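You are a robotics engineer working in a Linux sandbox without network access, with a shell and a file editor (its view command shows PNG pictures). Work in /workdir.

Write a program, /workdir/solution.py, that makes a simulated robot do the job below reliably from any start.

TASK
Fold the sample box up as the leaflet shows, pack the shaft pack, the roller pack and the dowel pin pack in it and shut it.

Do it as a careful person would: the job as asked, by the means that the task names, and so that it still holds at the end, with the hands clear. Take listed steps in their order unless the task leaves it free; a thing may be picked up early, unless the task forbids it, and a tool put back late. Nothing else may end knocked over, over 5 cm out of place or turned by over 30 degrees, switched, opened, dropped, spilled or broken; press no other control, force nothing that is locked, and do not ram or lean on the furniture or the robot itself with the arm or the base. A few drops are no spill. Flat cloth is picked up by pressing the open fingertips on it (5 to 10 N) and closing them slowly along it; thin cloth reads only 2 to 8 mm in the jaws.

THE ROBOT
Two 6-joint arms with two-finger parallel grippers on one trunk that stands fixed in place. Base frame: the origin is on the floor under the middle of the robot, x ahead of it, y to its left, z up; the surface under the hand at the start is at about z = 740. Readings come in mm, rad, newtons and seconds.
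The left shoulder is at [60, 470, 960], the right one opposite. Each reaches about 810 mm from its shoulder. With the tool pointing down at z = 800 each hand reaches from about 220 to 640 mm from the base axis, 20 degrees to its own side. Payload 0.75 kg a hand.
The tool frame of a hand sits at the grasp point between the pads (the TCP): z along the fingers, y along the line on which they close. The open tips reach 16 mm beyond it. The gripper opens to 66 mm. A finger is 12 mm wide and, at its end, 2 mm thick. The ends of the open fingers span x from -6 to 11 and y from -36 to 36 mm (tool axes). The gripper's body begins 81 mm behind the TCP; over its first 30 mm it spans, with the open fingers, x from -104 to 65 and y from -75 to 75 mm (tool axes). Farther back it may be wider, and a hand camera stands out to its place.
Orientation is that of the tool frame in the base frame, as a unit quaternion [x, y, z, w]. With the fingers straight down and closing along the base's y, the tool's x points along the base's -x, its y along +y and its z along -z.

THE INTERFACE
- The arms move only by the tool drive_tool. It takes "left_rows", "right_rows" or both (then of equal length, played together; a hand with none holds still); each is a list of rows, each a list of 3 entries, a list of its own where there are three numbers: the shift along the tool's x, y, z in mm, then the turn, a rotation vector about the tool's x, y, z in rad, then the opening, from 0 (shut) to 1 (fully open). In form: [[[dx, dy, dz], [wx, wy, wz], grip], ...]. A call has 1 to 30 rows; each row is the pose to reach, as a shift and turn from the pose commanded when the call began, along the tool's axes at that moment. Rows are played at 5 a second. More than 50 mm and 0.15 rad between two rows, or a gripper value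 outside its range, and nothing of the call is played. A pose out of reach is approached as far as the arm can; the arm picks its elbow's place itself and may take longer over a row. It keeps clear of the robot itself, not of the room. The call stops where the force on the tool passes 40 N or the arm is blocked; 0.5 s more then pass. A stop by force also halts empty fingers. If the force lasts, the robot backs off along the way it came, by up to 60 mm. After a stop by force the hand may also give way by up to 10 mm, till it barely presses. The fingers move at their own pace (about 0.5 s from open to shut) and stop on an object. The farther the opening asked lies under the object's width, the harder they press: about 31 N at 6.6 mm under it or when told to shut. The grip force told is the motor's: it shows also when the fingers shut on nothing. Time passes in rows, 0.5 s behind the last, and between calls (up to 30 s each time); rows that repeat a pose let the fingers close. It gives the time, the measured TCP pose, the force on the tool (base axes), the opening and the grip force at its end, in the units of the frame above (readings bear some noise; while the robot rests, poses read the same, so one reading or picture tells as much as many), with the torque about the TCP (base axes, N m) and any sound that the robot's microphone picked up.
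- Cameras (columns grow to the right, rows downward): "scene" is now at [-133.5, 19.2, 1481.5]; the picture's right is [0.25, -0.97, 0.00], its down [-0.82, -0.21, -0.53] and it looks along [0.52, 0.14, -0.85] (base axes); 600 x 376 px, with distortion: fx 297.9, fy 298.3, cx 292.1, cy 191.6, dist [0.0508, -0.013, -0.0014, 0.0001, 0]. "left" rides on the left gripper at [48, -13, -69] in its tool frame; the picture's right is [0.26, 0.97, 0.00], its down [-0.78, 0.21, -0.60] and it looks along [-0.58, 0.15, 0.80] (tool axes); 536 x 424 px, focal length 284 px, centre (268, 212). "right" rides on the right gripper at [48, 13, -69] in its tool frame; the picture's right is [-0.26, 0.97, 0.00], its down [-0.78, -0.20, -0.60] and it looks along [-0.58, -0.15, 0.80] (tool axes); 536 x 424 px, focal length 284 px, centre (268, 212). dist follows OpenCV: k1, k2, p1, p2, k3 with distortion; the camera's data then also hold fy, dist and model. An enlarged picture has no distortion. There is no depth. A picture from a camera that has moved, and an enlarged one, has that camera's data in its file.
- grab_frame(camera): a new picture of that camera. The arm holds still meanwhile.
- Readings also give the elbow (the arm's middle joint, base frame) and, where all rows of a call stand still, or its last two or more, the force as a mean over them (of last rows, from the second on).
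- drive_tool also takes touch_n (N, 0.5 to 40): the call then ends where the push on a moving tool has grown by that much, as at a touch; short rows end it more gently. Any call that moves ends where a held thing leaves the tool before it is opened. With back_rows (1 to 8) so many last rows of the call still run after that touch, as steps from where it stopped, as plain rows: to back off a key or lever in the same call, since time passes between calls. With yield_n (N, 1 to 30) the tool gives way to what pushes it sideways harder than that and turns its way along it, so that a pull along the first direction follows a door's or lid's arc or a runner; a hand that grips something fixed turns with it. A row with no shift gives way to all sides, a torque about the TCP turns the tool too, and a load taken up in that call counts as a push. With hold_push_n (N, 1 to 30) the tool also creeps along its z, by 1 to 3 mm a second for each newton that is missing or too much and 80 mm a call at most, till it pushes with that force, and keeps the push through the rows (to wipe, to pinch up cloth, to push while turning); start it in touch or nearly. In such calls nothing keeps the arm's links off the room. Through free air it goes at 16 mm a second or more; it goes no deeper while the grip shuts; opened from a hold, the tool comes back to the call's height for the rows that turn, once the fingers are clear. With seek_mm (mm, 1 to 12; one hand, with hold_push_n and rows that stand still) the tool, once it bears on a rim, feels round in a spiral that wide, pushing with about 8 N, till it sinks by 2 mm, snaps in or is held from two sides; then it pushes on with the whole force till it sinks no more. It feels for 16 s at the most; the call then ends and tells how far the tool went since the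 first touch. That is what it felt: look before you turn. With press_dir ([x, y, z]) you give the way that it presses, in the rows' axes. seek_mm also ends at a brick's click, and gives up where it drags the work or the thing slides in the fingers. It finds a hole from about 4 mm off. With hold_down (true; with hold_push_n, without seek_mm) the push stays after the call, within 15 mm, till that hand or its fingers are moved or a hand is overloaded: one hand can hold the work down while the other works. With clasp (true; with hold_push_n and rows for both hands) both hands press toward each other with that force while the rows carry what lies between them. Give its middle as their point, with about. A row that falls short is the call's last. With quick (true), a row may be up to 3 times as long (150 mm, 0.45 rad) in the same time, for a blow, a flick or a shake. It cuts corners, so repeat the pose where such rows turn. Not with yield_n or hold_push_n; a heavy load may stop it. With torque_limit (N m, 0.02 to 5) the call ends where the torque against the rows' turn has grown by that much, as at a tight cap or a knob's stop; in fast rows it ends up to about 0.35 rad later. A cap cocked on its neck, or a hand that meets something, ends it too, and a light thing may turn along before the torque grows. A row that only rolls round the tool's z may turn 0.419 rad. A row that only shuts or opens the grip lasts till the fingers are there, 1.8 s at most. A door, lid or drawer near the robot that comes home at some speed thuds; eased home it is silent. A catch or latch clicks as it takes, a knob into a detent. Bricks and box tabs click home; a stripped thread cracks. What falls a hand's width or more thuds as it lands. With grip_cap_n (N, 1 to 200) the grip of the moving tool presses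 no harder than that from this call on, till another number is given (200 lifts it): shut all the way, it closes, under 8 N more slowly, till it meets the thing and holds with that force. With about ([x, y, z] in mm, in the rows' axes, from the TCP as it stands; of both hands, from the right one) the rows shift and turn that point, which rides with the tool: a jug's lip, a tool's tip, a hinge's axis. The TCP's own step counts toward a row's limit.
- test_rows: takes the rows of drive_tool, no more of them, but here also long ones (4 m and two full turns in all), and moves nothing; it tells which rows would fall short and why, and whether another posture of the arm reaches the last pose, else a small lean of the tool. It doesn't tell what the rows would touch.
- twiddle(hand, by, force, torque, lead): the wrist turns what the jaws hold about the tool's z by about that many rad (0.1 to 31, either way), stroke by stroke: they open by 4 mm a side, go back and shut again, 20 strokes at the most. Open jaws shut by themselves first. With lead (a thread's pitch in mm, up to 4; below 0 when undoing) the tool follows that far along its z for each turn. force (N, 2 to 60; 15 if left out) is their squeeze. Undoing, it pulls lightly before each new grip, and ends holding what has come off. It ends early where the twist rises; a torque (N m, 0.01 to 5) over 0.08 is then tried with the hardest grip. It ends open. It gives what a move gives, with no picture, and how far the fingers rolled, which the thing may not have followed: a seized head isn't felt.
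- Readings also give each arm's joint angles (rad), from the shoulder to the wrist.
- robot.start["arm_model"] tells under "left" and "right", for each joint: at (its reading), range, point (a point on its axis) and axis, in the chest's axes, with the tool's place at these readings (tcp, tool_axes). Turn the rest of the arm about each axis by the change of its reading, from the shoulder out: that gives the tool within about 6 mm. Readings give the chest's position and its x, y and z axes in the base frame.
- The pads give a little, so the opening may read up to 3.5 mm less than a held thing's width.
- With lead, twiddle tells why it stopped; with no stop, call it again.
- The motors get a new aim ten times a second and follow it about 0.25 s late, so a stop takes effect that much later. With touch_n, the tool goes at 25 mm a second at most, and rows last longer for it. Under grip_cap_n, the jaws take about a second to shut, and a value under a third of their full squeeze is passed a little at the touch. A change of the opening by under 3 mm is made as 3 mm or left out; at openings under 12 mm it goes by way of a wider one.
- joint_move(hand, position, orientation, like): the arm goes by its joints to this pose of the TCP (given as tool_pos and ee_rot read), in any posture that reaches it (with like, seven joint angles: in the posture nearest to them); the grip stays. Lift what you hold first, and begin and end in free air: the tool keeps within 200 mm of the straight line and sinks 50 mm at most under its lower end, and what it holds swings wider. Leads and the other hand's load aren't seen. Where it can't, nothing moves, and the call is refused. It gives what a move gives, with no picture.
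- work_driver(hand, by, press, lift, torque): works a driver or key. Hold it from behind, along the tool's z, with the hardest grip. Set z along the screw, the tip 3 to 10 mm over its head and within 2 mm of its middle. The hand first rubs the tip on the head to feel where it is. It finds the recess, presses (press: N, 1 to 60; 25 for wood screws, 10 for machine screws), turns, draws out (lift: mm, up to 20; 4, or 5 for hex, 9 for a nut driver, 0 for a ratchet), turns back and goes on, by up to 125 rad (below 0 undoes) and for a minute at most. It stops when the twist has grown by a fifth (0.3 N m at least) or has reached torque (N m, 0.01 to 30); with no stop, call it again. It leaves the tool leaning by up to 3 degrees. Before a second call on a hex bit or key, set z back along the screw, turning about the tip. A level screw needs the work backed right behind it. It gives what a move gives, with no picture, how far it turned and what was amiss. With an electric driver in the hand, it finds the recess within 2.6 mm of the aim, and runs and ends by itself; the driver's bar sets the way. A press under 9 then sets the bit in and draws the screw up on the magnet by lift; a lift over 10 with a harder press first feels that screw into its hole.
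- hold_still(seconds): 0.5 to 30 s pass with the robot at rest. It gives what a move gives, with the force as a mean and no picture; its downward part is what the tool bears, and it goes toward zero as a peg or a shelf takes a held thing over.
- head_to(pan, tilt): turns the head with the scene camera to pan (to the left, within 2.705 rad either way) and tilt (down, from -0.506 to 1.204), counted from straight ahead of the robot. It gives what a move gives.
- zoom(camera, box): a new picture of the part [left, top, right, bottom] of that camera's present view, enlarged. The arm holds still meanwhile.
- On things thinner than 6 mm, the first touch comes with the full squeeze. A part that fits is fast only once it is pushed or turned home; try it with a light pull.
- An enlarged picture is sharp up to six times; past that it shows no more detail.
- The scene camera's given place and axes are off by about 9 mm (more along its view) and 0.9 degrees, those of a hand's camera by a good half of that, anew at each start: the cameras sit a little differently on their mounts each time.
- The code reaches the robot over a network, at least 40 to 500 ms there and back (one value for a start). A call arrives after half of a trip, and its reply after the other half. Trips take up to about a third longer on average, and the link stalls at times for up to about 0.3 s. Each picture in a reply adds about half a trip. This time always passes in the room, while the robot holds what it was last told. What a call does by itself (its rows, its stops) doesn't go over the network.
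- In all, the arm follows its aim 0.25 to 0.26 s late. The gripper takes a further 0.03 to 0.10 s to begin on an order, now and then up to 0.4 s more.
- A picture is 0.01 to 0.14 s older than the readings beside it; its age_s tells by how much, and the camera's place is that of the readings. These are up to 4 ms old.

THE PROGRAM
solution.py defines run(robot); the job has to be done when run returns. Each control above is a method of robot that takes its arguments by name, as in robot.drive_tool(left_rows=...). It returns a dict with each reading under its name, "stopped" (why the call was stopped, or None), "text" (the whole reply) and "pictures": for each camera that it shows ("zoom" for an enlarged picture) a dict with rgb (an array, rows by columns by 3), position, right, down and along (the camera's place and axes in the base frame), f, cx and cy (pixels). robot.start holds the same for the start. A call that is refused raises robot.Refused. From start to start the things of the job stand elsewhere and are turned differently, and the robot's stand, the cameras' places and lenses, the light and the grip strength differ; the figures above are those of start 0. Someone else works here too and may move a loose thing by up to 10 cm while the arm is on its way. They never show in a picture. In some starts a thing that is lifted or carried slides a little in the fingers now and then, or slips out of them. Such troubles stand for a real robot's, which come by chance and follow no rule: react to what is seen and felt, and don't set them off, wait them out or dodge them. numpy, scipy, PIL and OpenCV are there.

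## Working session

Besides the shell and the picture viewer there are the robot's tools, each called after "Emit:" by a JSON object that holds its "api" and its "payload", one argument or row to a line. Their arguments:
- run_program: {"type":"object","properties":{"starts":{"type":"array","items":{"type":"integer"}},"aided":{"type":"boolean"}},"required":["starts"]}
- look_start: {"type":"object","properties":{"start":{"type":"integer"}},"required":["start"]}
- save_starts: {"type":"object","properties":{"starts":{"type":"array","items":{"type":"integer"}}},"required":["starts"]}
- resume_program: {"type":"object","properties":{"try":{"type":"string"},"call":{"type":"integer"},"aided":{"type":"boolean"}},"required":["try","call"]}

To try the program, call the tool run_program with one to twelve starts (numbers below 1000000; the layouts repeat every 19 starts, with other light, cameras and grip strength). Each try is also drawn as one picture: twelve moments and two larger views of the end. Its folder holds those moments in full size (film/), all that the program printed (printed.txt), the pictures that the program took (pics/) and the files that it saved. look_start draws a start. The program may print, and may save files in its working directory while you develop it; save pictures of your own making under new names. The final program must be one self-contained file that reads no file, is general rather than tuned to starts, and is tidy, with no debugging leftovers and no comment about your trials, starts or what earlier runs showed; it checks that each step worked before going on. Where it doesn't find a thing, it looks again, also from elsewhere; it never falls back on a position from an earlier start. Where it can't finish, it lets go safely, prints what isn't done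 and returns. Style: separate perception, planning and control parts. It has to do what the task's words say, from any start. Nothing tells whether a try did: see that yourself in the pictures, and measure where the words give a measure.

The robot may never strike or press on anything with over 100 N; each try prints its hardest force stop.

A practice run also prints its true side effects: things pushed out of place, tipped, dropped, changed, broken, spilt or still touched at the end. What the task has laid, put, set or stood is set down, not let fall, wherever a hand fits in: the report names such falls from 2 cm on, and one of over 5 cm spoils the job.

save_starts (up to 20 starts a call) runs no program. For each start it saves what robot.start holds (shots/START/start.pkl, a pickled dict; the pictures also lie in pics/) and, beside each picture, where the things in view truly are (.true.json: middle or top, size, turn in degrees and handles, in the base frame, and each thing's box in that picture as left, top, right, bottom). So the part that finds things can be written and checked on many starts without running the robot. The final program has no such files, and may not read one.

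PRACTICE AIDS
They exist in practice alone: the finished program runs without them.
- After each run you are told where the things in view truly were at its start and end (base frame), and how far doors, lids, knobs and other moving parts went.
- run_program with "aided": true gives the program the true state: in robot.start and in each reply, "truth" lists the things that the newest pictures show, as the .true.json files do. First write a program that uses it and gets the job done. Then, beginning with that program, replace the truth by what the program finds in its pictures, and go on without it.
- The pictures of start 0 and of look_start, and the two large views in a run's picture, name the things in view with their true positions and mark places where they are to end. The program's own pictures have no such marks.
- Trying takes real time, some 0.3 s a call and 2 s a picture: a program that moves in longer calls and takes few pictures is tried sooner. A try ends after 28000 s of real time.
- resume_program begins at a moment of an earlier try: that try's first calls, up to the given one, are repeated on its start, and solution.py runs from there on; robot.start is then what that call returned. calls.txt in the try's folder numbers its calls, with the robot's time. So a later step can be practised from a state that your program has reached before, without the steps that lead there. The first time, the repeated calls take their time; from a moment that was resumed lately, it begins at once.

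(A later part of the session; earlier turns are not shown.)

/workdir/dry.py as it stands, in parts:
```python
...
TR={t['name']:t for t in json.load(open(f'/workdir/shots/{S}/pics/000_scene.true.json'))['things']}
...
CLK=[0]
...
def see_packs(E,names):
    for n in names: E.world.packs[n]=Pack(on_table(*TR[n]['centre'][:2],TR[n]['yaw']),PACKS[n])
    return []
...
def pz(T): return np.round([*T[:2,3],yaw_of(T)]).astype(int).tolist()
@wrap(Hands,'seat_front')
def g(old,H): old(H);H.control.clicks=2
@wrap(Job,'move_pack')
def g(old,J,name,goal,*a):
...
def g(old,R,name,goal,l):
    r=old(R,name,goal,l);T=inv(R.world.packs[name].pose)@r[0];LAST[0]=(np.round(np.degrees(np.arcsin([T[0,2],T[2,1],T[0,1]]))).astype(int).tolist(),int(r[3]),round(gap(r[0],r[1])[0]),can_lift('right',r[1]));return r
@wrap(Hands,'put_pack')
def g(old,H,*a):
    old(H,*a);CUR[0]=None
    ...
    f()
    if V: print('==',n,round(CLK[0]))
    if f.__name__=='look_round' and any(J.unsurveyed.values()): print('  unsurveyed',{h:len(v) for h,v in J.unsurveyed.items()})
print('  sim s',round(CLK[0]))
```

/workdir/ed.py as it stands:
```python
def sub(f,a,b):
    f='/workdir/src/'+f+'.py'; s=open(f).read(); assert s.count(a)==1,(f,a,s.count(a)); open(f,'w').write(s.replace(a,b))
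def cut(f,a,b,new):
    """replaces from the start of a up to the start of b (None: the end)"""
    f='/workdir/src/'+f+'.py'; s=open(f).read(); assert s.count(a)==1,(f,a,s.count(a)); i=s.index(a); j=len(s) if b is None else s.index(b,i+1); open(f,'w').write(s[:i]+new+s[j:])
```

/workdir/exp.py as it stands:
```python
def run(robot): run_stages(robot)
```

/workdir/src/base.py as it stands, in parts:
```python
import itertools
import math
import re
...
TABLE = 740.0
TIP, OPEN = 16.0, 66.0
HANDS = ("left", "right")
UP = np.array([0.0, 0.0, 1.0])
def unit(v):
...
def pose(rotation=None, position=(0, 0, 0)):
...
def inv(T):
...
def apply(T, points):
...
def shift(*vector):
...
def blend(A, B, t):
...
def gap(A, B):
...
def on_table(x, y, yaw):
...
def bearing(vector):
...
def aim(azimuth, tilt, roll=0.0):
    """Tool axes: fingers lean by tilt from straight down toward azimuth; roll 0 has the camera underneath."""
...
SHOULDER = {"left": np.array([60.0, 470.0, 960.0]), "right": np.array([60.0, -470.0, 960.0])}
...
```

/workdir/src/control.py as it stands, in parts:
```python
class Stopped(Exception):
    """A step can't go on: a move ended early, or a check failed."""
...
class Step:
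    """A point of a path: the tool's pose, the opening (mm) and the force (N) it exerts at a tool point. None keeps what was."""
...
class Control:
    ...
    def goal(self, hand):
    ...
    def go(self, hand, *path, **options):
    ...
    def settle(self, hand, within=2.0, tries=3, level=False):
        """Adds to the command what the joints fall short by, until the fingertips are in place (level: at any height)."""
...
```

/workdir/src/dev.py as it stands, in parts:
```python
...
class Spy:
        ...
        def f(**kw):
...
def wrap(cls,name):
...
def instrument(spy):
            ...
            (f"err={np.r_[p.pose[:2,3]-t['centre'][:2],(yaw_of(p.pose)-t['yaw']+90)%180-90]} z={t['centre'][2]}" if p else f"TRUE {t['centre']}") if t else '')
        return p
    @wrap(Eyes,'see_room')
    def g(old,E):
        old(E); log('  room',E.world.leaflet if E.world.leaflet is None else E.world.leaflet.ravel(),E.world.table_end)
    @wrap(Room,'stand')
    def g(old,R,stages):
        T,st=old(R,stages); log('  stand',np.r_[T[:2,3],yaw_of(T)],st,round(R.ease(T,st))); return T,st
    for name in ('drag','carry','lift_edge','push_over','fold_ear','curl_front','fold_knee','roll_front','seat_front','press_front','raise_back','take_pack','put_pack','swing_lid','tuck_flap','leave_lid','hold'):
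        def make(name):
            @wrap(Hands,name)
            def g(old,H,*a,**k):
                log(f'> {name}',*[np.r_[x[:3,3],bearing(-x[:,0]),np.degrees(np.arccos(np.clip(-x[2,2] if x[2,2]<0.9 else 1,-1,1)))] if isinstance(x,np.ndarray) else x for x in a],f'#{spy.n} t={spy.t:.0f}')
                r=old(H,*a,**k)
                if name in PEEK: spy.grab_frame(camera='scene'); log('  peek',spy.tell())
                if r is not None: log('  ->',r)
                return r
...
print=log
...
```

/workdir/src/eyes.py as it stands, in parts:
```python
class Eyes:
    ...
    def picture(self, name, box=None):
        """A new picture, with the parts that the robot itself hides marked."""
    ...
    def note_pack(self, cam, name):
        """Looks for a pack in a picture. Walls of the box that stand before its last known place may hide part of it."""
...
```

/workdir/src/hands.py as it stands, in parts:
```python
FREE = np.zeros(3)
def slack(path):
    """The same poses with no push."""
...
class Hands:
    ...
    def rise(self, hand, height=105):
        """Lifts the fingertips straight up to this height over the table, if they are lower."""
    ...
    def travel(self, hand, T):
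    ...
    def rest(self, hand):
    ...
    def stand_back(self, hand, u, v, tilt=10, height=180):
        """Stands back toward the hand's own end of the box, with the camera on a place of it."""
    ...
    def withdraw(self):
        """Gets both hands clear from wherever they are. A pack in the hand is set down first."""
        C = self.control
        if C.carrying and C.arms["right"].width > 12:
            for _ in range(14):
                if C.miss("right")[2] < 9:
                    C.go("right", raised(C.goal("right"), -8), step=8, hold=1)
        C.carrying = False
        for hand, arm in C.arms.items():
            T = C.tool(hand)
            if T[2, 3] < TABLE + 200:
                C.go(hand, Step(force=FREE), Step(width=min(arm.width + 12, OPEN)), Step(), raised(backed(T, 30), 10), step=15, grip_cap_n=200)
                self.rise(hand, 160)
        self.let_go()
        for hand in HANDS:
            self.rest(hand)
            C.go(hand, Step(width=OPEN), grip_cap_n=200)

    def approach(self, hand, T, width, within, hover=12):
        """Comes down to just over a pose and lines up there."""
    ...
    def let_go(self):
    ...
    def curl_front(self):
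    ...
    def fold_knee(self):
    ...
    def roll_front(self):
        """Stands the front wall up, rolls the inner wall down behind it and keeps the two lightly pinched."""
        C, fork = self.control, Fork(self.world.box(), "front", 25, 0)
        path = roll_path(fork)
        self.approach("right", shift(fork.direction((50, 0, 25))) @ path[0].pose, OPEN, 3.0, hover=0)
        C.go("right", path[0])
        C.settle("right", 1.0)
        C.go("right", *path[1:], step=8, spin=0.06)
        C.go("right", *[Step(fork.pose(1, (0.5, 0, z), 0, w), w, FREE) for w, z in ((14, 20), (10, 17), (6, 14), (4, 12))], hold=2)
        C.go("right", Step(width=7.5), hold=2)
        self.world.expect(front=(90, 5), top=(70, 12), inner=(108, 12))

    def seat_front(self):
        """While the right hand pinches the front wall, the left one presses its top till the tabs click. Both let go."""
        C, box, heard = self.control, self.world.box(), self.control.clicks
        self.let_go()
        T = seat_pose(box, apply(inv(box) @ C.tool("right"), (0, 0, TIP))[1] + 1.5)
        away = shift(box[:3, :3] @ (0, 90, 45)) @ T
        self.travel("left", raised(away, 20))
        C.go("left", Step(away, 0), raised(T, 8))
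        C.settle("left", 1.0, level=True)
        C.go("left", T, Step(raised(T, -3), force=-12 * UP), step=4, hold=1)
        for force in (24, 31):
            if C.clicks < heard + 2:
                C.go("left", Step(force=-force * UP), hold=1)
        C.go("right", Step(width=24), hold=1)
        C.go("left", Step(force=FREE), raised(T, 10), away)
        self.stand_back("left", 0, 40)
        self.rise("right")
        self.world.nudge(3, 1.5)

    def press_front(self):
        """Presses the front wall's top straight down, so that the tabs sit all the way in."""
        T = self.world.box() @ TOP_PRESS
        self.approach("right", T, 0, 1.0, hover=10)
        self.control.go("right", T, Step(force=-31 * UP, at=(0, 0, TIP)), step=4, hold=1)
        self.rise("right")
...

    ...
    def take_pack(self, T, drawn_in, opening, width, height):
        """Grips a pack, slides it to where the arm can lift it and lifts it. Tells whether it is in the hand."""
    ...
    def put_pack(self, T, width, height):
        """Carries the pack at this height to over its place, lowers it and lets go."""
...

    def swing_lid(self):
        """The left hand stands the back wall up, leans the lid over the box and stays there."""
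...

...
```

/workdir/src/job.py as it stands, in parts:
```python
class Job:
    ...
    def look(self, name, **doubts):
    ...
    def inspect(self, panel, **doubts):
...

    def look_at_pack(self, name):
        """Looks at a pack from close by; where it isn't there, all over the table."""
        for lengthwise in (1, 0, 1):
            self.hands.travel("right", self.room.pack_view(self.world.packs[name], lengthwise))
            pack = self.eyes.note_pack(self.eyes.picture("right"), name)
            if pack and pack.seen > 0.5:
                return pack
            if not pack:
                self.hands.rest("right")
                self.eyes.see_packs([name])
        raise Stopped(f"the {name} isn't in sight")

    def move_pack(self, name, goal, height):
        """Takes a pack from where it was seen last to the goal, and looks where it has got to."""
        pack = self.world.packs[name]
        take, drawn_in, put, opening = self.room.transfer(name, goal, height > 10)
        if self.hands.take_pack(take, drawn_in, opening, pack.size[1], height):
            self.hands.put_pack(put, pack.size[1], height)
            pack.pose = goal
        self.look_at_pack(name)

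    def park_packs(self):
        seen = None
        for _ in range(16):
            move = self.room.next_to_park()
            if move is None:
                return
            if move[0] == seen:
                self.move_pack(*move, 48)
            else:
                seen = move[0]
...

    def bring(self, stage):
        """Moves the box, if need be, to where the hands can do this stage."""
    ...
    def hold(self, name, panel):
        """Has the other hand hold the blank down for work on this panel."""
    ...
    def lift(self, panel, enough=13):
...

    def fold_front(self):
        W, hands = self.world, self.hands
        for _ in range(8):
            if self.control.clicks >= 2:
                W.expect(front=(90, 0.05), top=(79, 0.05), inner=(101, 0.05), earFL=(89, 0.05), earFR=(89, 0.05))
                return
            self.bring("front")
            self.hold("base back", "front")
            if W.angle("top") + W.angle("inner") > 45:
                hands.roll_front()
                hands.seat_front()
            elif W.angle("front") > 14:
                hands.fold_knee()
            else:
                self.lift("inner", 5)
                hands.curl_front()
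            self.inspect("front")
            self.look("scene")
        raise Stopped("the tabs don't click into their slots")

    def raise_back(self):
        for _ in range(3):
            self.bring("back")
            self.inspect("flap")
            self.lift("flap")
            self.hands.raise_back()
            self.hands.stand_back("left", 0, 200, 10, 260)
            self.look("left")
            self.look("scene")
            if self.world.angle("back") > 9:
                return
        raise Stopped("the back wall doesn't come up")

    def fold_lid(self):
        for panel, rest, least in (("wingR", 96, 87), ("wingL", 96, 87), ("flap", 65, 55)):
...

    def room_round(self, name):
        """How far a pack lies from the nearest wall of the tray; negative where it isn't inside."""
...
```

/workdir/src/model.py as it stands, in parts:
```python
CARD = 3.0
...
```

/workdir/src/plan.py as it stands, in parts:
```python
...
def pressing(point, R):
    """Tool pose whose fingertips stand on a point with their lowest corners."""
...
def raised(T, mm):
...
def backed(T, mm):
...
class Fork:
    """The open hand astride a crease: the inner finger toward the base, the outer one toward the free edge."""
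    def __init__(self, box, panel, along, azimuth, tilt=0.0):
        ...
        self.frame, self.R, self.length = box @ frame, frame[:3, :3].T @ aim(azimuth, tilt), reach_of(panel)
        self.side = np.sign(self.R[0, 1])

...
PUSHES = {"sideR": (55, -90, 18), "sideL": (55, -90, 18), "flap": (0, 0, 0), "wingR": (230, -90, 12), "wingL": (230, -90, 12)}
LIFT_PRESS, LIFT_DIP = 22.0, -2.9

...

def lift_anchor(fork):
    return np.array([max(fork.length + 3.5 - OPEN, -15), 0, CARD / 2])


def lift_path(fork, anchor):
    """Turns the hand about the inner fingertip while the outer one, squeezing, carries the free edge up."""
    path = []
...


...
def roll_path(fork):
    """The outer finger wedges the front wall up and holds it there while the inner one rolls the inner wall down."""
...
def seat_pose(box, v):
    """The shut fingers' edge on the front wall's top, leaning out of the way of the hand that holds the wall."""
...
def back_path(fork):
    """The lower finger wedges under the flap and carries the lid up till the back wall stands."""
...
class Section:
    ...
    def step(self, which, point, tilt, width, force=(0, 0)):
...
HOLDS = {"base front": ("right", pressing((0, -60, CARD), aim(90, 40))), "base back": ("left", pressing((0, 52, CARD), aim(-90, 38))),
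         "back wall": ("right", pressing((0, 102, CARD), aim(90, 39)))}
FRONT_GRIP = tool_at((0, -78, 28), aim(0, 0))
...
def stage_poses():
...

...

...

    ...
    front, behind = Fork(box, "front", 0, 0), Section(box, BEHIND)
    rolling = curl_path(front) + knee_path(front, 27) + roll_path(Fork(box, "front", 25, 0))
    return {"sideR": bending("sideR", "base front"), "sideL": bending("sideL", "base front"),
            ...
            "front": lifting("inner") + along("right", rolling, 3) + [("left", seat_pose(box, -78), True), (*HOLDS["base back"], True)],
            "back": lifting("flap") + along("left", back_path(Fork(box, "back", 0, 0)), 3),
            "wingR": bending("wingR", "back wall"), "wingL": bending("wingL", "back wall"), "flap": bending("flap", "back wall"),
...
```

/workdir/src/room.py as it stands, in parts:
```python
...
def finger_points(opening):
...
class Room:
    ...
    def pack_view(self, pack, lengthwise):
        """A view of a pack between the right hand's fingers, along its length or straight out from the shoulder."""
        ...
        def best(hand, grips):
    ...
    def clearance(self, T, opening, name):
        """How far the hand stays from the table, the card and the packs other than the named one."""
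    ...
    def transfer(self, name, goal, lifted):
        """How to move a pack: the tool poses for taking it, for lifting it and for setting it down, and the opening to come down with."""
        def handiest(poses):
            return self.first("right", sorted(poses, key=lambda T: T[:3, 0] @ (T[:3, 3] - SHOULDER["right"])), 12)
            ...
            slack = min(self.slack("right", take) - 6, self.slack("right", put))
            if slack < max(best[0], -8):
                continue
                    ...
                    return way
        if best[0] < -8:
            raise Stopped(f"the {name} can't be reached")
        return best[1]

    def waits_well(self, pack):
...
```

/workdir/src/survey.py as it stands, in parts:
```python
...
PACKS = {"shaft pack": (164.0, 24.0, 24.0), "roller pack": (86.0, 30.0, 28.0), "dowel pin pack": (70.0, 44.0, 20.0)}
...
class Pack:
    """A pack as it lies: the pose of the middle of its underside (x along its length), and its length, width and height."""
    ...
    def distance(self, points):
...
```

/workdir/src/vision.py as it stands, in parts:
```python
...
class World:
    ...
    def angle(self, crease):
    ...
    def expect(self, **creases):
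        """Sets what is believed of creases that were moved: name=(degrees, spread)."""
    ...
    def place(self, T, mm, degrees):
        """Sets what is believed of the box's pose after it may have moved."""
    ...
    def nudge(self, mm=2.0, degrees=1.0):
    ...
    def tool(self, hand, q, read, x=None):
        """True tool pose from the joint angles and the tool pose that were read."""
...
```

View /workdir/m.png

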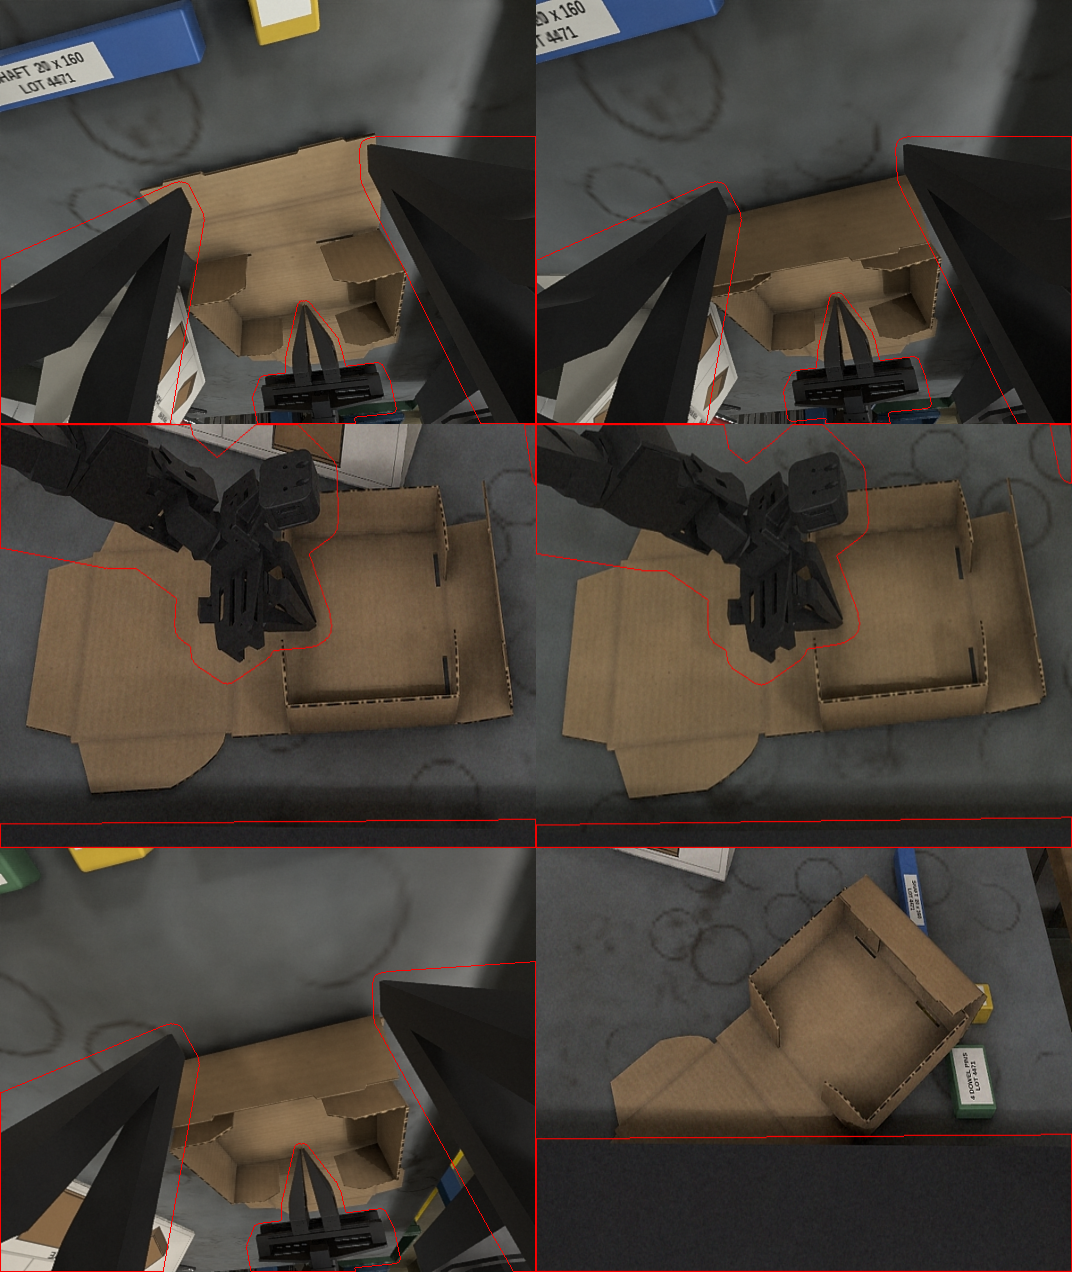

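```bash
cd /workdir && python3 - <<'E'
from ed import *
cut('plan','def lift_anchor(','def lift_path(','''def lift_anchor(fork):
    """Where the inner fingertip stands. By the inner wall it pins the narrow wall top, so that only the wall's own crease gives."""
    return np.array([-1.5 if fork.panel == "inner" else max(fork.length + 3.5 - OPEN, -15), 0, CARD / 2])


''')
sub('plan','self.side = np.sign(self.R[0, 1])','self.panel, self.side = panel, np.sign(self.R[0, 1])')
sub('plan','''         "back wall": ("right", pressing((0, 102, CARD), aim(90, 39)))}''','''         "tray": ("right", pressing((0, -28, CARD), aim(90, 20))), "back wall": ("right", pressing((0, 102, CARD), aim(90, 39)))}''')
sub('plan','''back_path(Fork(box, "back", 0, 0)), 3),''','''back_path(Fork(box, "back", 0, 0)), 3) + [(*HOLDS["tray"], True)],''')
sub('room','''        if best[0] < -8:
            raise Stopped(f"the {name} can't be reached")
        return best[1]
''','''        return best[1] if best[0] > -5 else None

    def shove(self, name):
        """For a pack that can't be taken where it lies: a hand, and the ends of a stroke that pushes it toward the right arm's best place."""
        pack = self.world.packs[name]
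        middle = pack.pose[:3, 3]
        way = unit((np.array([400.0, -230.0, 0.0]) - middle) * (1, 1, 0))
        for hand, tilt in itertools.product(HANDS[::-1], (0, 15, -15, 30, -30, 42, -42, 52, 60)):
            R = aim(bearing(middle - SHOULDER[hand]) if tilt >= 0 else 0, tilt)
            starts = (pressing(middle - mm * way + 7 * UP, R) for mm in range(15, 300, 4))
            start = next(T for T in starts if pack.distance(apply(T, finger_points(0))).min() > 7)
            end = shift(70 * way) @ start
            if min(self.slack(hand, start), self.slack(hand, end), self.clearance(start, 0, name)) >= 0:
                return hand, start, end
        raise Stopped(f"the {name} can't be reached")
''')
sub('room','if slack < max(best[0], -8):','if slack < max(best[0], -5):')
sub('room','and the opening to come down with."""\n        def','and the opening to come down with; or None."""\n        def')
sub('hands','''    def swing_lid(self):''','''    def shove(self, hand, start, end):
        if hand == "left":
            self.rest("right")
        self.approach(hand, start, 0, 3.0, hover=30)
        self.control.go(hand, start, end, blend(end, start, 0.2), step=12)
        self.rest(hand)
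        self.control.go(hand, Step(width=OPEN))

    def swing_lid(self):''')
cut('hands','        for hand, arm in C.arms.items():\n            T = C.tool(hand)','        self.let_go()\n        for hand in HANDS:\n            self.rest','''        for hand in HANDS + HANDS:
            T = C.tool(hand)
            if apply(T, (0, 0, TIP))[2] < TABLE + 140:
                with contextlib.suppress(Stopped):
                    width = min(C.arms[hand].width + (12 if C.arms[hand].width > 4 else 0), OPEN)
                    C.go(hand, Step(force=FREE), Step(width=width), Step(), raised(backed(T, 30), 10), step=15, grip_cap_n=200)
                    self.rise(hand, 160)
''')
sub('base','import itertools\n','import contextlib\nimport itertools\n')
sub('hands','''        """Stands the front wall up, rolls the inner wall down behind it and keeps the two lightly pinched."""
        C, fork = self.control, Fork(self.world.box(), "front", 25, 0)''','''        """Stands the front wall up, rolls the inner wall down behind it and keeps the two lightly pinched. Tells whether they met."""
        C, fork = self.control, Fork(self.world.box(), "front", ROLL_AT, 0)''')
sub('hands','''        C.go("right", Step(width=7.5), hold=2)
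        self.world.expect(front=(90, 5), top=(70, 12), inner=(108, 12))
''','''        self.world.expect(front=(52, 8), top=(40, 15), inner=(75, 20))
        if C.arms["right"].width > 14:
            C.go("right", *[Step(step.pose, step.width, FREE) for step in path[-1:-7:-1]], raised(path[-6].pose, 50), step=15)
            return False
        C.go("right", Step(width=7.5), hold=2)
        return True
''')
cut('hands','    def seat_front(','    def press_front(','''    def seat_front(self):
        """While the right hand pinches the front wall, the left one presses its top till the tabs click. Both let go."""
        C, box, heard = self.control, self.world.box(), self.control.clicks
        self.let_go()
        T = seat_pose(box, apply(inv(box) @ C.tool("right"), (0, 0, TIP))[1] + 1.5)
        away = shift(box[:3, :3] @ (0, 85, 14)) @ T
        self.travel("left", raised(away, 50))
        C.go("left", Step(raised(away, 30), 0), away, raised(T, 8))
        C.settle("left", 1.0, level=True)
        C.go("left", T, Step(raised(T, -3), force=-12 * UP), step=4, hold=1)
        for force in (24, 31):
            if C.clicks < heard + 2:
                C.go("left", Step(force=-force * UP), hold=1)
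        locked = C.clicks >= heard + 2
        C.go("right", Step(width=24), Step(), Step(shift(box[:3, 0] * 20) @ C.goal("right"), 24 if locked else OPEN), hold=1)
        C.go("left", Step(force=FREE), raised(T, 8), away)
        self.stand_back("left", 0, 40)
        self.rise("right")
        self.world.nudge(3, 1.5)
        if locked:
            self.world.expect(front=(90, 0.05), top=(79, 0.05), inner=(101, 0.05), earFL=(89, 0.05), earFR=(89, 0.05))

''')
sub('plan','roll_path(Fork(box, "front", 25, 0))','roll_path(Fork(box, "front", ROLL_AT, 0))')
sub('plan','LIFT_PRESS, LIFT_DIP = 22.0, -2.9','LIFT_PRESS, LIFT_DIP, ROLL_AT = 22.0, -2.9, 30.0')
cut('job','    def fold_front(','    def fold_lid(','''    def fold_front(self):
        W, hands = self.world, self.hands
        for _ in range(8):
            if W.angle("front") > 84 and W.angle("top") + W.angle("inner") > 170:
                return
            self.bring("front")
            self.hold("base back", "front")
            if W.angle("top") + W.angle("inner") > 45:
                if hands.roll_front():
                    hands.seat_front()
            elif W.angle("front") > 14:
                hands.fold_knee()
            else:
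                self.lift("inner", 9)
                hands.curl_front()
            self.inspect("front")
            self.look("scene")
        raise Stopped("the tabs don't click into their slots")

    def raise_back(self):
        for _ in range(3):
            self.bring("back")
            self.hold("tray", "flap")
            self.lift("flap")
            self.hands.raise_back()
            self.hands.stand_back("left", 0, 200, 10, 260)
            self.look("left")
            self.look("scene")
            if self.world.angle("back") > 9:
                return
        raise Stopped("the back wall doesn't come up")

''')
cut('job','    def look_at_pack(','    def park_packs(','''    def look_at_pack(self, name):
        """Looks at a pack from close by, till it is well in view; where it isn't there, all over the table."""
        for lengthwise in (1, 1, 0, 0, 1):
            aimed = self.world.packs[name]
            self.hands.travel("right", self.room.pack_view(aimed, lengthwise))
            pack = self.eyes.note_pack(self.eyes.picture("right"), name)
            if pack and pack.seen > 0.5 and gap(pack.pose, aimed.pose)[0] < 30:
                return
            if not pack:
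                self.hands.rest("right")
                self.eyes.see_packs([name])
        raise Stopped(f"the {name} isn't in sight")

    def move_pack(self, name, goal, height):
        """Takes a pack from where it was seen last to the goal, or shoves it to where it can be taken, and looks where it has got to."""
        pack, way = self.world.packs[name], self.room.transfer(name, goal, height > 10)
        if way is None:
            if self.room_round(name) > -20:
                raise Stopped(f"the {name} lies badly in the box")
            hand, start, end = self.room.shove(name)
            self.hands.shove(hand, start, end)
            pack.pose = shift(0.7 * (end - start)[:3, 3]) @ pack.pose
        else:
            take, drawn_in, put, opening = way
            if self.hands.take_pack(take, drawn_in, opening, pack.size[1], height):
                self.hands.put_pack(put, pack.size[1], height)
                pack.pose = goal
        self.look_at_pack(name)

''')
sub('dev',"'leave_lid','hold')","'leave_lid','hold','shove')")
s=open('dry.py').read()
s=s.replace("def g(old,H): old(H);H.control.clicks=2","def g(old,H): old(H);H.world.expect(front=(90,.05),top=(79,.05),inner=(101,.05))\n@wrap(Hands,'shove')\ndef g(old,H,*a): print('  shove',a[0],pz(a[1]),round(np.degrees(np.arccos(-a[1][2,2]))));old(H,*a)")
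s=s.replace("r=old(R,name,goal,l);","r=old(R,name,goal,l)\n    if r is None: return r\n    ")
s=s.replace("for n in names: E.world.packs[n]=Pack(on_table(*TR[n]['centre'][:2],TR[n]['yaw']),PACKS[n])","for n in names: E.world.packs[n]=Pack(on_table(*np.add(TR[n]['centre'][:2],eval(os.environ.get('OFF','0,0'))),TR[n]['yaw']),PACKS[n])")
s=s.replace("    if V: print('==',n,round(CLK[0]))","    if V: print('==',n,round(CLK[0]))\n    if f.__name__==os.environ.get('LAST'): break")
open('dry.py','w').write(s)
E
./mk exp.py; ./dr 0 5 | cut -c1-150; OFF=40,70 LAST=park_packs ./dr 16 13 2 8| cut -c1-150; OFF=-30,0 LAST=park_packs ./dr 3 5| cut -c1-150
```

```text
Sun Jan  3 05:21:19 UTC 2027
start 0
  move sha [328, -164, -20] -> [322, -274, 0] ([0, 0, 0], 66, 0, np.True_)
  move rol [263, -23, -133] -> [448, -305, 90] ([0, 0, 0], 66, 0, np.True_)
  move dow [365, -27, 38] -> [532, -284, 0] ([0, 0, 0], 66, 15, np.True_)
  stand [416, 131, 7] ['sideR', 'sideL', 'back ears'] 15 2s
  drag [497, 177, 21] [407, 125, 5] ['left']
  stand [403, 4, 3] ['front ears', 'front'] 12 1s
  ! press:1606 go right {'body-top': 6}
  ! stand_back:1570 go right {'body-top': 6}
  stand [366, -50, 3] ['packs', 'lid'] 16 0s
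  sim s 889
start 5
  unsurveyed {'left': 0, 'right': 1}
  move dow [251, -273, -162] -> [280, -284, 0] ([8, 0, 0], 66, 0, np.True_)
  move rol [259, -85, -133] -> [379, -277, 0] ([8, 0, 0], 66, 0, np.True_)
  move sha [411, -79, -54] -> [526, -274, 0] ([0, 0, 0], 66, 0, np.True_)
  stand [320, 196, 9] ['sideR'] 16 0s
  stand [427, 53, 21] ['sideL'] 16 1s
  stand [387, -46, 4] ['back ears'] 4 1s
  ! drag:1640 go left+right {'body-earFR': -1}
  stand [393, 14, 8] ['front'] 8 0s
  ! press:1606 go right {'body-top': 6}
  ! stand_back:1570 go right {'body-top': 6}
  stand [401, -77, 0] ['wingL', 'flap', 'packs', 'lid'] 16 1s
  sim s 980
start 16
  unsurveyed {'left': 0, 'right': 3}
  move rol [369, -89, 69] -> [379, -277, 0] ([0, 0, 0], 66, 0, np.True_)
  move dow [326, 54, -122] -> [280, -284, 0] ([-8, 0, 0], 66, 45, np.True_)
  shove left [550, 74, 138] 30
  move sha [542, 41, 148] -> [538, -274, 0] ([-8, 0, 0], 66, 45, np.True_)
  move sha [519, -2, 148] -> [526, -274, 0] ([0, 20, 0], 66, 75, np.True_)
  sim s 151
start 13
  unsurveyed {'left': 0, 'right': 1}
  move rol [342, -108, -113] -> [307, -277, 0] ([0, 0, 0], 66, 0, np.True_)
  move dow [311, 2, -140] -> [400, -284, 0] ([0, 0, 0], 66, 120, np.True_)
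Traceback (most recent call last):
  File "/workdir/dry.py", line 118, in <module>
    f()
    ~^^
  File "solution.py", line 1950, in park_packs
    self.move_pack(*move, 48)
    ~~~~~~~~~~~~~~^^^^^^^^^^^
  File "solution.py", line 2182, in g
    def g(self,*a,**k): return new(old,self,*a,**k)
                               ~~~^^^^^^^^^^^^^^^^^
  File "/workdir/dry.py", line 97, in g
    CUR[0]=name;p=pz(J.world.packs[name].pose);old(J,name,goal,*a);CUR[0]=None
                                               ~~~^^^^^^^^^^^^^^^^
  File "solution.py", line 1933, in move_pack
    hand, start, end = self.room.shove(name)
                       ~~~~~~~~~~~~~~~^^^^^^
  File "solution.py", line 1498, in shove
    raise Stopped(f"the {name} can't be reached")
Stopped: the shaft pack can't be reached
start 2
  unsurveyed {'left': 0, 'right': 1}
  move sha [403, -25, -4] -> [406, -274, 0] ([0, 0, 0], 66, 75, np.True_)
  move rol [533, -142, 82] -> [547, -277, 0] ([0, 0, 0], 66, 60, np.True_)
Traceback (most recent call last):
  File "/workdir/dry.py", line 118, in <module>
    f()
    ~^^
  File "solution.py", line 1950, in park_packs
    self.move_pack(*move, 48)
    ~~~~~~~~~~~~~~^^^^^^^^^^^
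  File "solution.py", line 2182, in g
    def g(self,*a,**k): return new(old,self,*a,**k)
                               ~~~^^^^^^^^^^^^^^^^^
  File "/workdir/dry.py", line 97, in g
    CUR[0]=name;p=pz(J.world.packs[name].pose);old(J,name,goal,*a);CUR[0]=None
                                               ~~~^^^^^^^^^^^^^^^^
  File "solution.py", line 1933, in move_pack
    hand, start, end = self.room.shove(name)
                       ~~~~~~~~~~~~~~~^^^^^^
  File "solution.py", line 1498, in shove
    raise Stopped(f"the {name} can't be reached")
Stopped: the dowel pin pack can't be reached
start 8
  unsurveyed {'left': 0, 'right': 2}
  move rol [527, 9, -93] -> [391, -275, 0] ([-24, -10, 0], 66, 75, np.True_)
  move sha [400, 142, 2] -> [538, -272, 0] ([23, 20, -12], 66, 0, np.False_)
Traceback (most recent call last):
  File "/workdir/dry.py", line 118, in <module>
    f()
    ~^^
  File "solution.py", line 1950, in park_packs
    self.move_pack(*move, 48)
    ~~~~~~~~~~~~~~^^^^^^^^^^^
  File "solution.py", line 2182, in g
    def g(self,*a,**k): return new(old,self,*a,**k)
                               ~~~^^^^^^^^^^^^^^^^^
  File "/workdir/dry.py", line 97, in g
    CUR[0]=name;p=pz(J.world.packs[name].pose);old(J,name,goal,*a);CUR[0]=None
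                                               ~~~^^^^^^^^^^^^^^^^
  File "solution.py", line 1933, in move_pack
    hand, start, end = self.room.shove(name)
                       ~~~~~~~~~~~~~~~^^^^^^
  File "solution.py", line 1498, in shove
    raise Stopped(f"the {name} can't be reached")
Stopped: the dowel pin pack can't be reached
start 3
  unsurveyed {'left': 0, 'right': 1}
  ! take_pack:1794 jump right {'swing': 206}
  ! look_at_pack:1918 jump right {'swing': 180}
  move dow [198, -235, -16] -> [280, -284, 0] ([-31, 10, -12], 58, 0, np.True_)
  move rol [246, -150, -6] -> [364, -305, 90] ([-16, 0, 0], 66, 0, np.True_)
  move sha [431, -165, -92] -> [490, -274, 0] ([0, 0, 0], 66, 0, np.True_)
  sim s 136
start 5
  unsurveyed {'left': 0, 'right': 1}
  move dow [221, -273, -162] -> [280, -284, 0] ([32, 0, 0], 66, 0, np.True_)
  move rol [229, -85, -133] -> [379, -277, 0] ([32, 0, 0], 66, 0, np.True_)
  move sha [381, -79, -54] -> [526, -274, 0] ([0, 0, 0], 66, 0, np.True_)
  sim s 136
```

```bash
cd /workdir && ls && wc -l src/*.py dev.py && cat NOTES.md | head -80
```

```text
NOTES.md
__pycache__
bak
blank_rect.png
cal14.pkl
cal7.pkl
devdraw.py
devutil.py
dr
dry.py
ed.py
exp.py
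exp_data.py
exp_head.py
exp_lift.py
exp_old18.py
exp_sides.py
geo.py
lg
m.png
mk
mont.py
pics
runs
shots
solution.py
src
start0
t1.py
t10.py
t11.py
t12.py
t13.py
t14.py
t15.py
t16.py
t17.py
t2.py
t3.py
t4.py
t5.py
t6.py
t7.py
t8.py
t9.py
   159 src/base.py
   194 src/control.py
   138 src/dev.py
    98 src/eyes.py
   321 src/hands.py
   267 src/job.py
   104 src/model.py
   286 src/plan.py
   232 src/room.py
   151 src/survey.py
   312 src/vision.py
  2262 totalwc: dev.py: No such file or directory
```

```bash
cd /workdir && cat src/base.py src/model.py
```

```text
import contextlib
import itertools
import math
import re
import numpy as np
import cv2
from scipy.optimize import minimize
from scipy.spatial.transform import Rotation

TABLE = 740.0
TIP, OPEN = 16.0, 66.0
HANDS = ("left", "right")
UP = np.array([0.0, 0.0, 1.0])


def unit(v):
    v = np.asarray(v, float)
    return v / np.linalg.norm(v)


def pose(rotation=None, position=(0, 0, 0)):
    T = np.eye(4)
    if rotation is not None:
        T[:3, :3] = rotation
    T[:3, 3] = position
    return T


def inv(T):
    return pose(T[:3, :3].T, -T[:3, :3].T @ T[:3, 3])


def apply(T, points):
    return np.asarray(points, float) @ T[:3, :3].T + T[:3, 3]


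def rot(vector):
    return cv2.Rodrigues(np.asarray(vector, float))[0]


def rotvec(R):
    return Rotation.from_matrix(R).as_rotvec()


def turn(axis, degrees, about=(0, 0, 0)):
    R = rot(unit(axis) * math.radians(degrees))
    about = np.asarray(about, float)
    return pose(R, about - R @ about)


def shift(*vector):
    return pose(None, np.ravel(vector))


def blend(A, B, t):
    R = A[:3, :3] @ rot(t * rotvec(A[:3, :3].T @ B[:3, :3]))
    return pose(R, (1 - t) * A[:3, 3] + t * B[:3, 3])


def gap(A, B):
    return np.linalg.norm(A[:3, 3] - B[:3, 3]), np.linalg.norm(rotvec(A[:3, :3].T @ B[:3, :3]))


def heading(degrees):
    return np.array([math.cos(math.radians(degrees)), math.sin(math.radians(degrees)), 0.0])


def on_table(x, y, yaw):
    return pose(rot(UP * math.radians(yaw)), (x, y, TABLE))


def bearing(vector):
    return math.degrees(math.atan2(vector[1], vector[0]))


def yaw_of(T):
    return bearing(T[:, 0])


def aim(azimuth, tilt, roll=0.0):
    """Tool axes: fingers lean by tilt from straight down toward azimuth; roll 0 has the camera underneath."""
    d = heading(azimuth)
    s, c = math.sin(math.radians(tilt)), math.cos(math.radians(tilt))
    z, x = d * s - UP * c, -d * c - UP * s
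    return np.column_stack([x, np.cross(z, x), z]) @ rot([0, 0, math.radians(roll)])


def tool_at(point, R, tool_point=(0, 0, TIP)):
    return pose(R, np.asarray(point, float) - R @ np.asarray(tool_point, float))


SHOULDER = {"left": np.array([60.0, 470.0, 960.0]), "right": np.array([60.0, -470.0, 960.0])}
UPPER, FORE, WRIST, CRANK = 305.94, 300.0, 199.8, math.atan2(60, 300)
LIMITS = np.array([[-3.054, 3.054], [-1.815, 1.2217], [0.035, 3.106], [-3.054, 3.054], [-1.832, 2.199], [-3.054, 3.054]])
SIDE = {"left": -1.0, "right": 1.0}
X_AXIS, Y_AXIS = np.array([1.0, 0.0, 0.0]), np.array([0.0, 1.0, 0.0])


def joints_for(hand, T):
    """Elbow-up joint angles for a tool pose, or None where the wrist is out of reach."""
    w = T[:3, 3] - WRIST * T[:3, 2] - SHOULDER[hand]
    r, d = math.hypot(w[0], w[1]), np.linalg.norm(w)
    if not 80 < d < UPPER + FORE - 0.5:
        return None
    waist = math.atan2(w[1], w[0])
    upper = math.atan2(r, w[2]) - math.acos((UPPER ** 2 + d * d - FORE ** 2) / (2 * UPPER * d))
    fore = math.atan2(r, w[2]) + math.acos((FORE ** 2 + d * d - UPPER ** 2) / (2 * FORE * d))
    M = (rot(UP * waist) @ rot(Y_AXIS * fore)).T @ T[:3, :3]
    pitch = math.acos(np.clip(M[2, 2], -1, 1))
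    roll, twist = math.atan2(M[1, 2], M[0, 2]), math.atan2(M[2, 1], -M[2, 0])
    if abs(roll) > math.pi / 2 + 0.6:
        roll, pitch, twist = roll - math.copysign(math.pi, roll), -pitch, twist - math.copysign(math.pi, twist)
    s = SIDE[hand]
    return np.array([s * waist, upper - CRANK, fore - upper + CRANK, s * roll, pitch, s * twist])


def forward(hand, q):
    """The tool's pose, and a point and an axis for each joint."""
    s = SIDE[hand]
    R, p, points, axes = np.eye(3), SHOULDER[hand], [], []
    links = ((0, 0, 0), (59.5, 0, 300.0), (0, 0, FORE), (0, 0, 0), (0, 0, 0), (0, 0, WRIST))
    for angle, axis, link in zip(q, (UP * s, Y_AXIS, Y_AXIS, UP * s, Y_AXIS, UP * s), links):
        points.append(p)
        axes.append(R @ axis)
        R = R @ rot(axis * angle)
        p = p + R @ link
    return pose(R, p), np.array(points), np.array(axes)


def levers(hand, q, tool_point):
    """Joint torques (N m) per newton along x, y and z at a point of the tool."""
    T, points, axes = forward(hand, q)
    return np.cross(axes, apply(T, tool_point) - points) / 1000


def stretch_of(hand, T):
    """Distance of the wrist from the shoulder."""
    return np.linalg.norm(T[:3, 3] - WRIST * T[:3, 2] - SHOULDER[hand])


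def can_lift(hand, T):
    """Whether the shoulder is strong enough to raise the arm with a pack in the hand."""
    q = joints_for(hand, T)
    out = np.linalg.norm((T[:3, 3] - SHOULDER[hand])[:2])
    return q is not None and 616 * math.sin(q[1] + CRANK) + 353 * math.sin(q[1] + q[2]) + 0.45 * out < 1085


def finger_corners(side, opening):
    rings = ((16, -5, 7, 0, 2), (-39, -23, 25, 4, 27), (-56, -30, 31, 6, 30), (-81, -24, 24, 6, 30))
    return np.array([(x, side * (opening / 2 + y), z) for z, x0, x1, y0, y1 in rings for x in (x0, x1) for y in (y0, y1)], float)


def cuboid(x0, x1, y0, y1, z0, z1):
    return np.array([(x, y, z) for x in (x0, x1) for y in (y0, y1) for z in (z0, z1)], float)


HAND_BODY = [cuboid(-22, 22, -80, 80, -111, -81), cuboid(-30, 30, -28, 28, -215, -111), cuboid(-108, -25, -24, 24, -152, -92),
             cuboid(30, 66, -28, 28, -95, -55)]
TRUNK_PLATE = cuboid(-60, 142, -600, 600, 890, 915)


CARD = 3.0
HALF_U, HALF_V, WALL = 96.5, 81.5, 53.0


class Panel:
    """A flat piece of the blank: outline (u, v) with a flag for each cut edge, and its crease."""

    def __init__(self, parent, crease, axis, outline, cut, mirror=(1, 1)):
        m = np.array(mirror, float)
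        self.parent, self.outline, self.cut = parent, np.array(outline, float) * m, cut
        self.crease = np.append(np.array(crease, float) * m, CARD / 2)
        self.axis = np.append(np.array(axis, float) * m[::-1], 0.0)
        edges = np.roll(self.outline, -1, 0) - self.outline
        normals = np.column_stack([edges[:, 1], -edges[:, 0]]) / np.linalg.norm(edges, axis=1)[:, None]
        self.normals = normals * np.sign(normals[0] @ (self.outline[0] - self.outline.mean(0)))
        self.offsets = (self.normals * self.outline).sum(1)
        self.corners = np.array([(u, v, z) for z in (0, CARD) for u, v in self.outline])


def strip(u0, u1, v0, v1):
    return [(-u0, v0), (u0, v0), (u1, v1), (-u1, v1)]


def make_panels():
    """The box frame has u toward the right side and v toward the lid. Tray and back wall turn about their common crease."""
    panels = {
        "base": Panel(None, (0, 81.5), (-1, 0), strip(96.5, 96.5, -81.5, 81.5), "...."),
        "front": Panel("base", (0, -81.5), (-1, 0), strip(98, 98, -81.5, -134.5), ".c.c"),
        "top": Panel("front", (0, -134.5), (-1, 0), strip(93.5, 93.5, -134.5, -141.5), ".c.c"),
        "inner": Panel("top", (0, -141.5), (-1, 0), [(-93.4, -141.5), (93.4, -141.5), (91, -192), (71, -192), (35, -192),
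                                                    (-35, -192), (-71, -192), (-91, -192)], ".cc.c.cc"),
        "back": Panel(None, (0, 81.5), (1, 0), strip(96.5, 96.5, 81.5, 134.5), ".c.c"),
        "lid": Panel("back", (0, 134.5), (1, 0), strip(92.3, 92.3, 134.5, 287.5), "...."),
        "flap": Panel("lid", (0, 287.5), (1, 0), strip(87, 75.5, 287.5, 332.5), ".ccc"),
    }
    ear = [(99.7, 78.5), (147.6, 78.5), (147.6, 119), (138, 138.2), (99.7, 138.2)]
    wing = [(92.3, 141.7), (100.7, 143), (109, 148.2), (119.2, 158.6), (137, 190.5), (137, 263.6), (92.3, 280.8)]
    for tag, s in (("R", 1), ("L", -1)):
        panels["side" + tag] = Panel("base", (96.5, 0), (0, -1), [(96.5, -78.5), (149.5, -78.5), (149.5, 78.5), (96.5, 78.5)], ".c..", (s, 1))
        panels["earB" + tag] = Panel("side" + tag, (0, 78.5), (1, 0), ear, ".cccc", (s, 1))
        panels["earF" + tag] = Panel("side" + tag, (0, 78.5), (1, 0), ear, ".cccc", (s, -1))
        panels["wing" + tag] = Panel("lid", (92.3, 0), (0, -1), wing, "cccccc.", (s, 1))
        panels["tab" + tag] = Panel("inner", (0, -192), (-1, 0), [(35.6, -192), (70.6, -192), (69, -195), (37.2, -195)], "..c.", (s, 1))
    return panels


PANELS = make_panels()
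CREASES = [name for name in PANELS if not name.startswith("tab")]
EARS = [name for name in PANELS if name.startswith("ear")]
SLOTS = [((s * 34.8, v), (s * 71.5, v), (0, n)) for s in (1, -1) for v, n in ((-72.5, -1), (-77.0, 1))] + \
        [((s * u, -73.7), (s * u, -75.8), (s * n, 0)) for s in (1, -1) for u, n in ((34.8, 1), (71.5, -1))]


def fold(angles):
    """Pose of every panel in the box frame for the given crease angles (degrees, 0 is flat)."""
    frames = {}
    for name, p in PANELS.items():
        T = np.eye(4) if p.parent is None else frames[p.parent]
        frames[name] = T @ turn(p.axis, angles[name], p.crease) if angles.get(name) else T
    return frames


def rim_samples(spacing=5.0):
    """Points along the cut edges: panel names, places (u, v), directions along the edge and outward normals."""
    names, rows = [], []
    lines = [("base", np.array(a), np.array(b), np.array(n, float)) for a, b, n in SLOTS]
    for name, p in PANELS.items():
        lines += [(name, p.outline[i], p.outline[(i + 1) % len(p.outline)], p.normals[i]) for i, c in enumerate(p.cut) if c == "c"]
    for name, a, b, normal in lines:
        count = max(1, round(np.linalg.norm(b - a) / spacing))
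        for t in (np.arange(count) + 0.5) / count:
            names.append(name)
            rows.append([a + t * (b - a), unit(b - a), normal])
    rows = np.pad(np.array(rows), ((0, 0), (0, 0), (0, 1)))
    return np.array(names), rows[:, 0], rows[:, 1], rows[:, 2]


RIM_PANEL, RIM_POINT, RIM_ALONG, RIM_OUT = rim_samples()
RIM_INDEX = np.array([list(PANELS).index(n) for n in RIM_PANEL])


def hidden_by_card(eye, points, owners, frames):
    hidden = np.zeros(len(points), bool)
    for name, p in PANELS.items():
        back = inv(frames[name])
        e, q = apply(back, eye), apply(back, points)
        for level in (0.2, CARD - 0.2):
            t = (level - e[2]) / np.where(np.abs(q[:, 2] - e[2]) < 1e-6, 1e-6, q[:, 2] - e[2])
            hit = e[:2] + t[:, None] * (q[:, :2] - e[:2])
            inside = (hit @ p.normals.T < p.offsets + 0.3).all(1)
            hidden |= inside & (t > 0) & (t < 0.998) & (owners != name)
    return hidden


def card_distance(points, angles):
    """Distance of the nearest of these points (box frame) from the card."""
    least = np.inf
    for name, frame in fold(angles).items():
        p, q = PANELS[name], apply(inv(frame), points)
        beside, above = (q[:, :2] @ p.normals.T - p.offsets).max(1), np.abs(q[:, 2] - CARD / 2) - CARD / 2
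        least = min(least, np.hypot(np.maximum(beside, 0), np.maximum(above, 0)).min())
    return least
```

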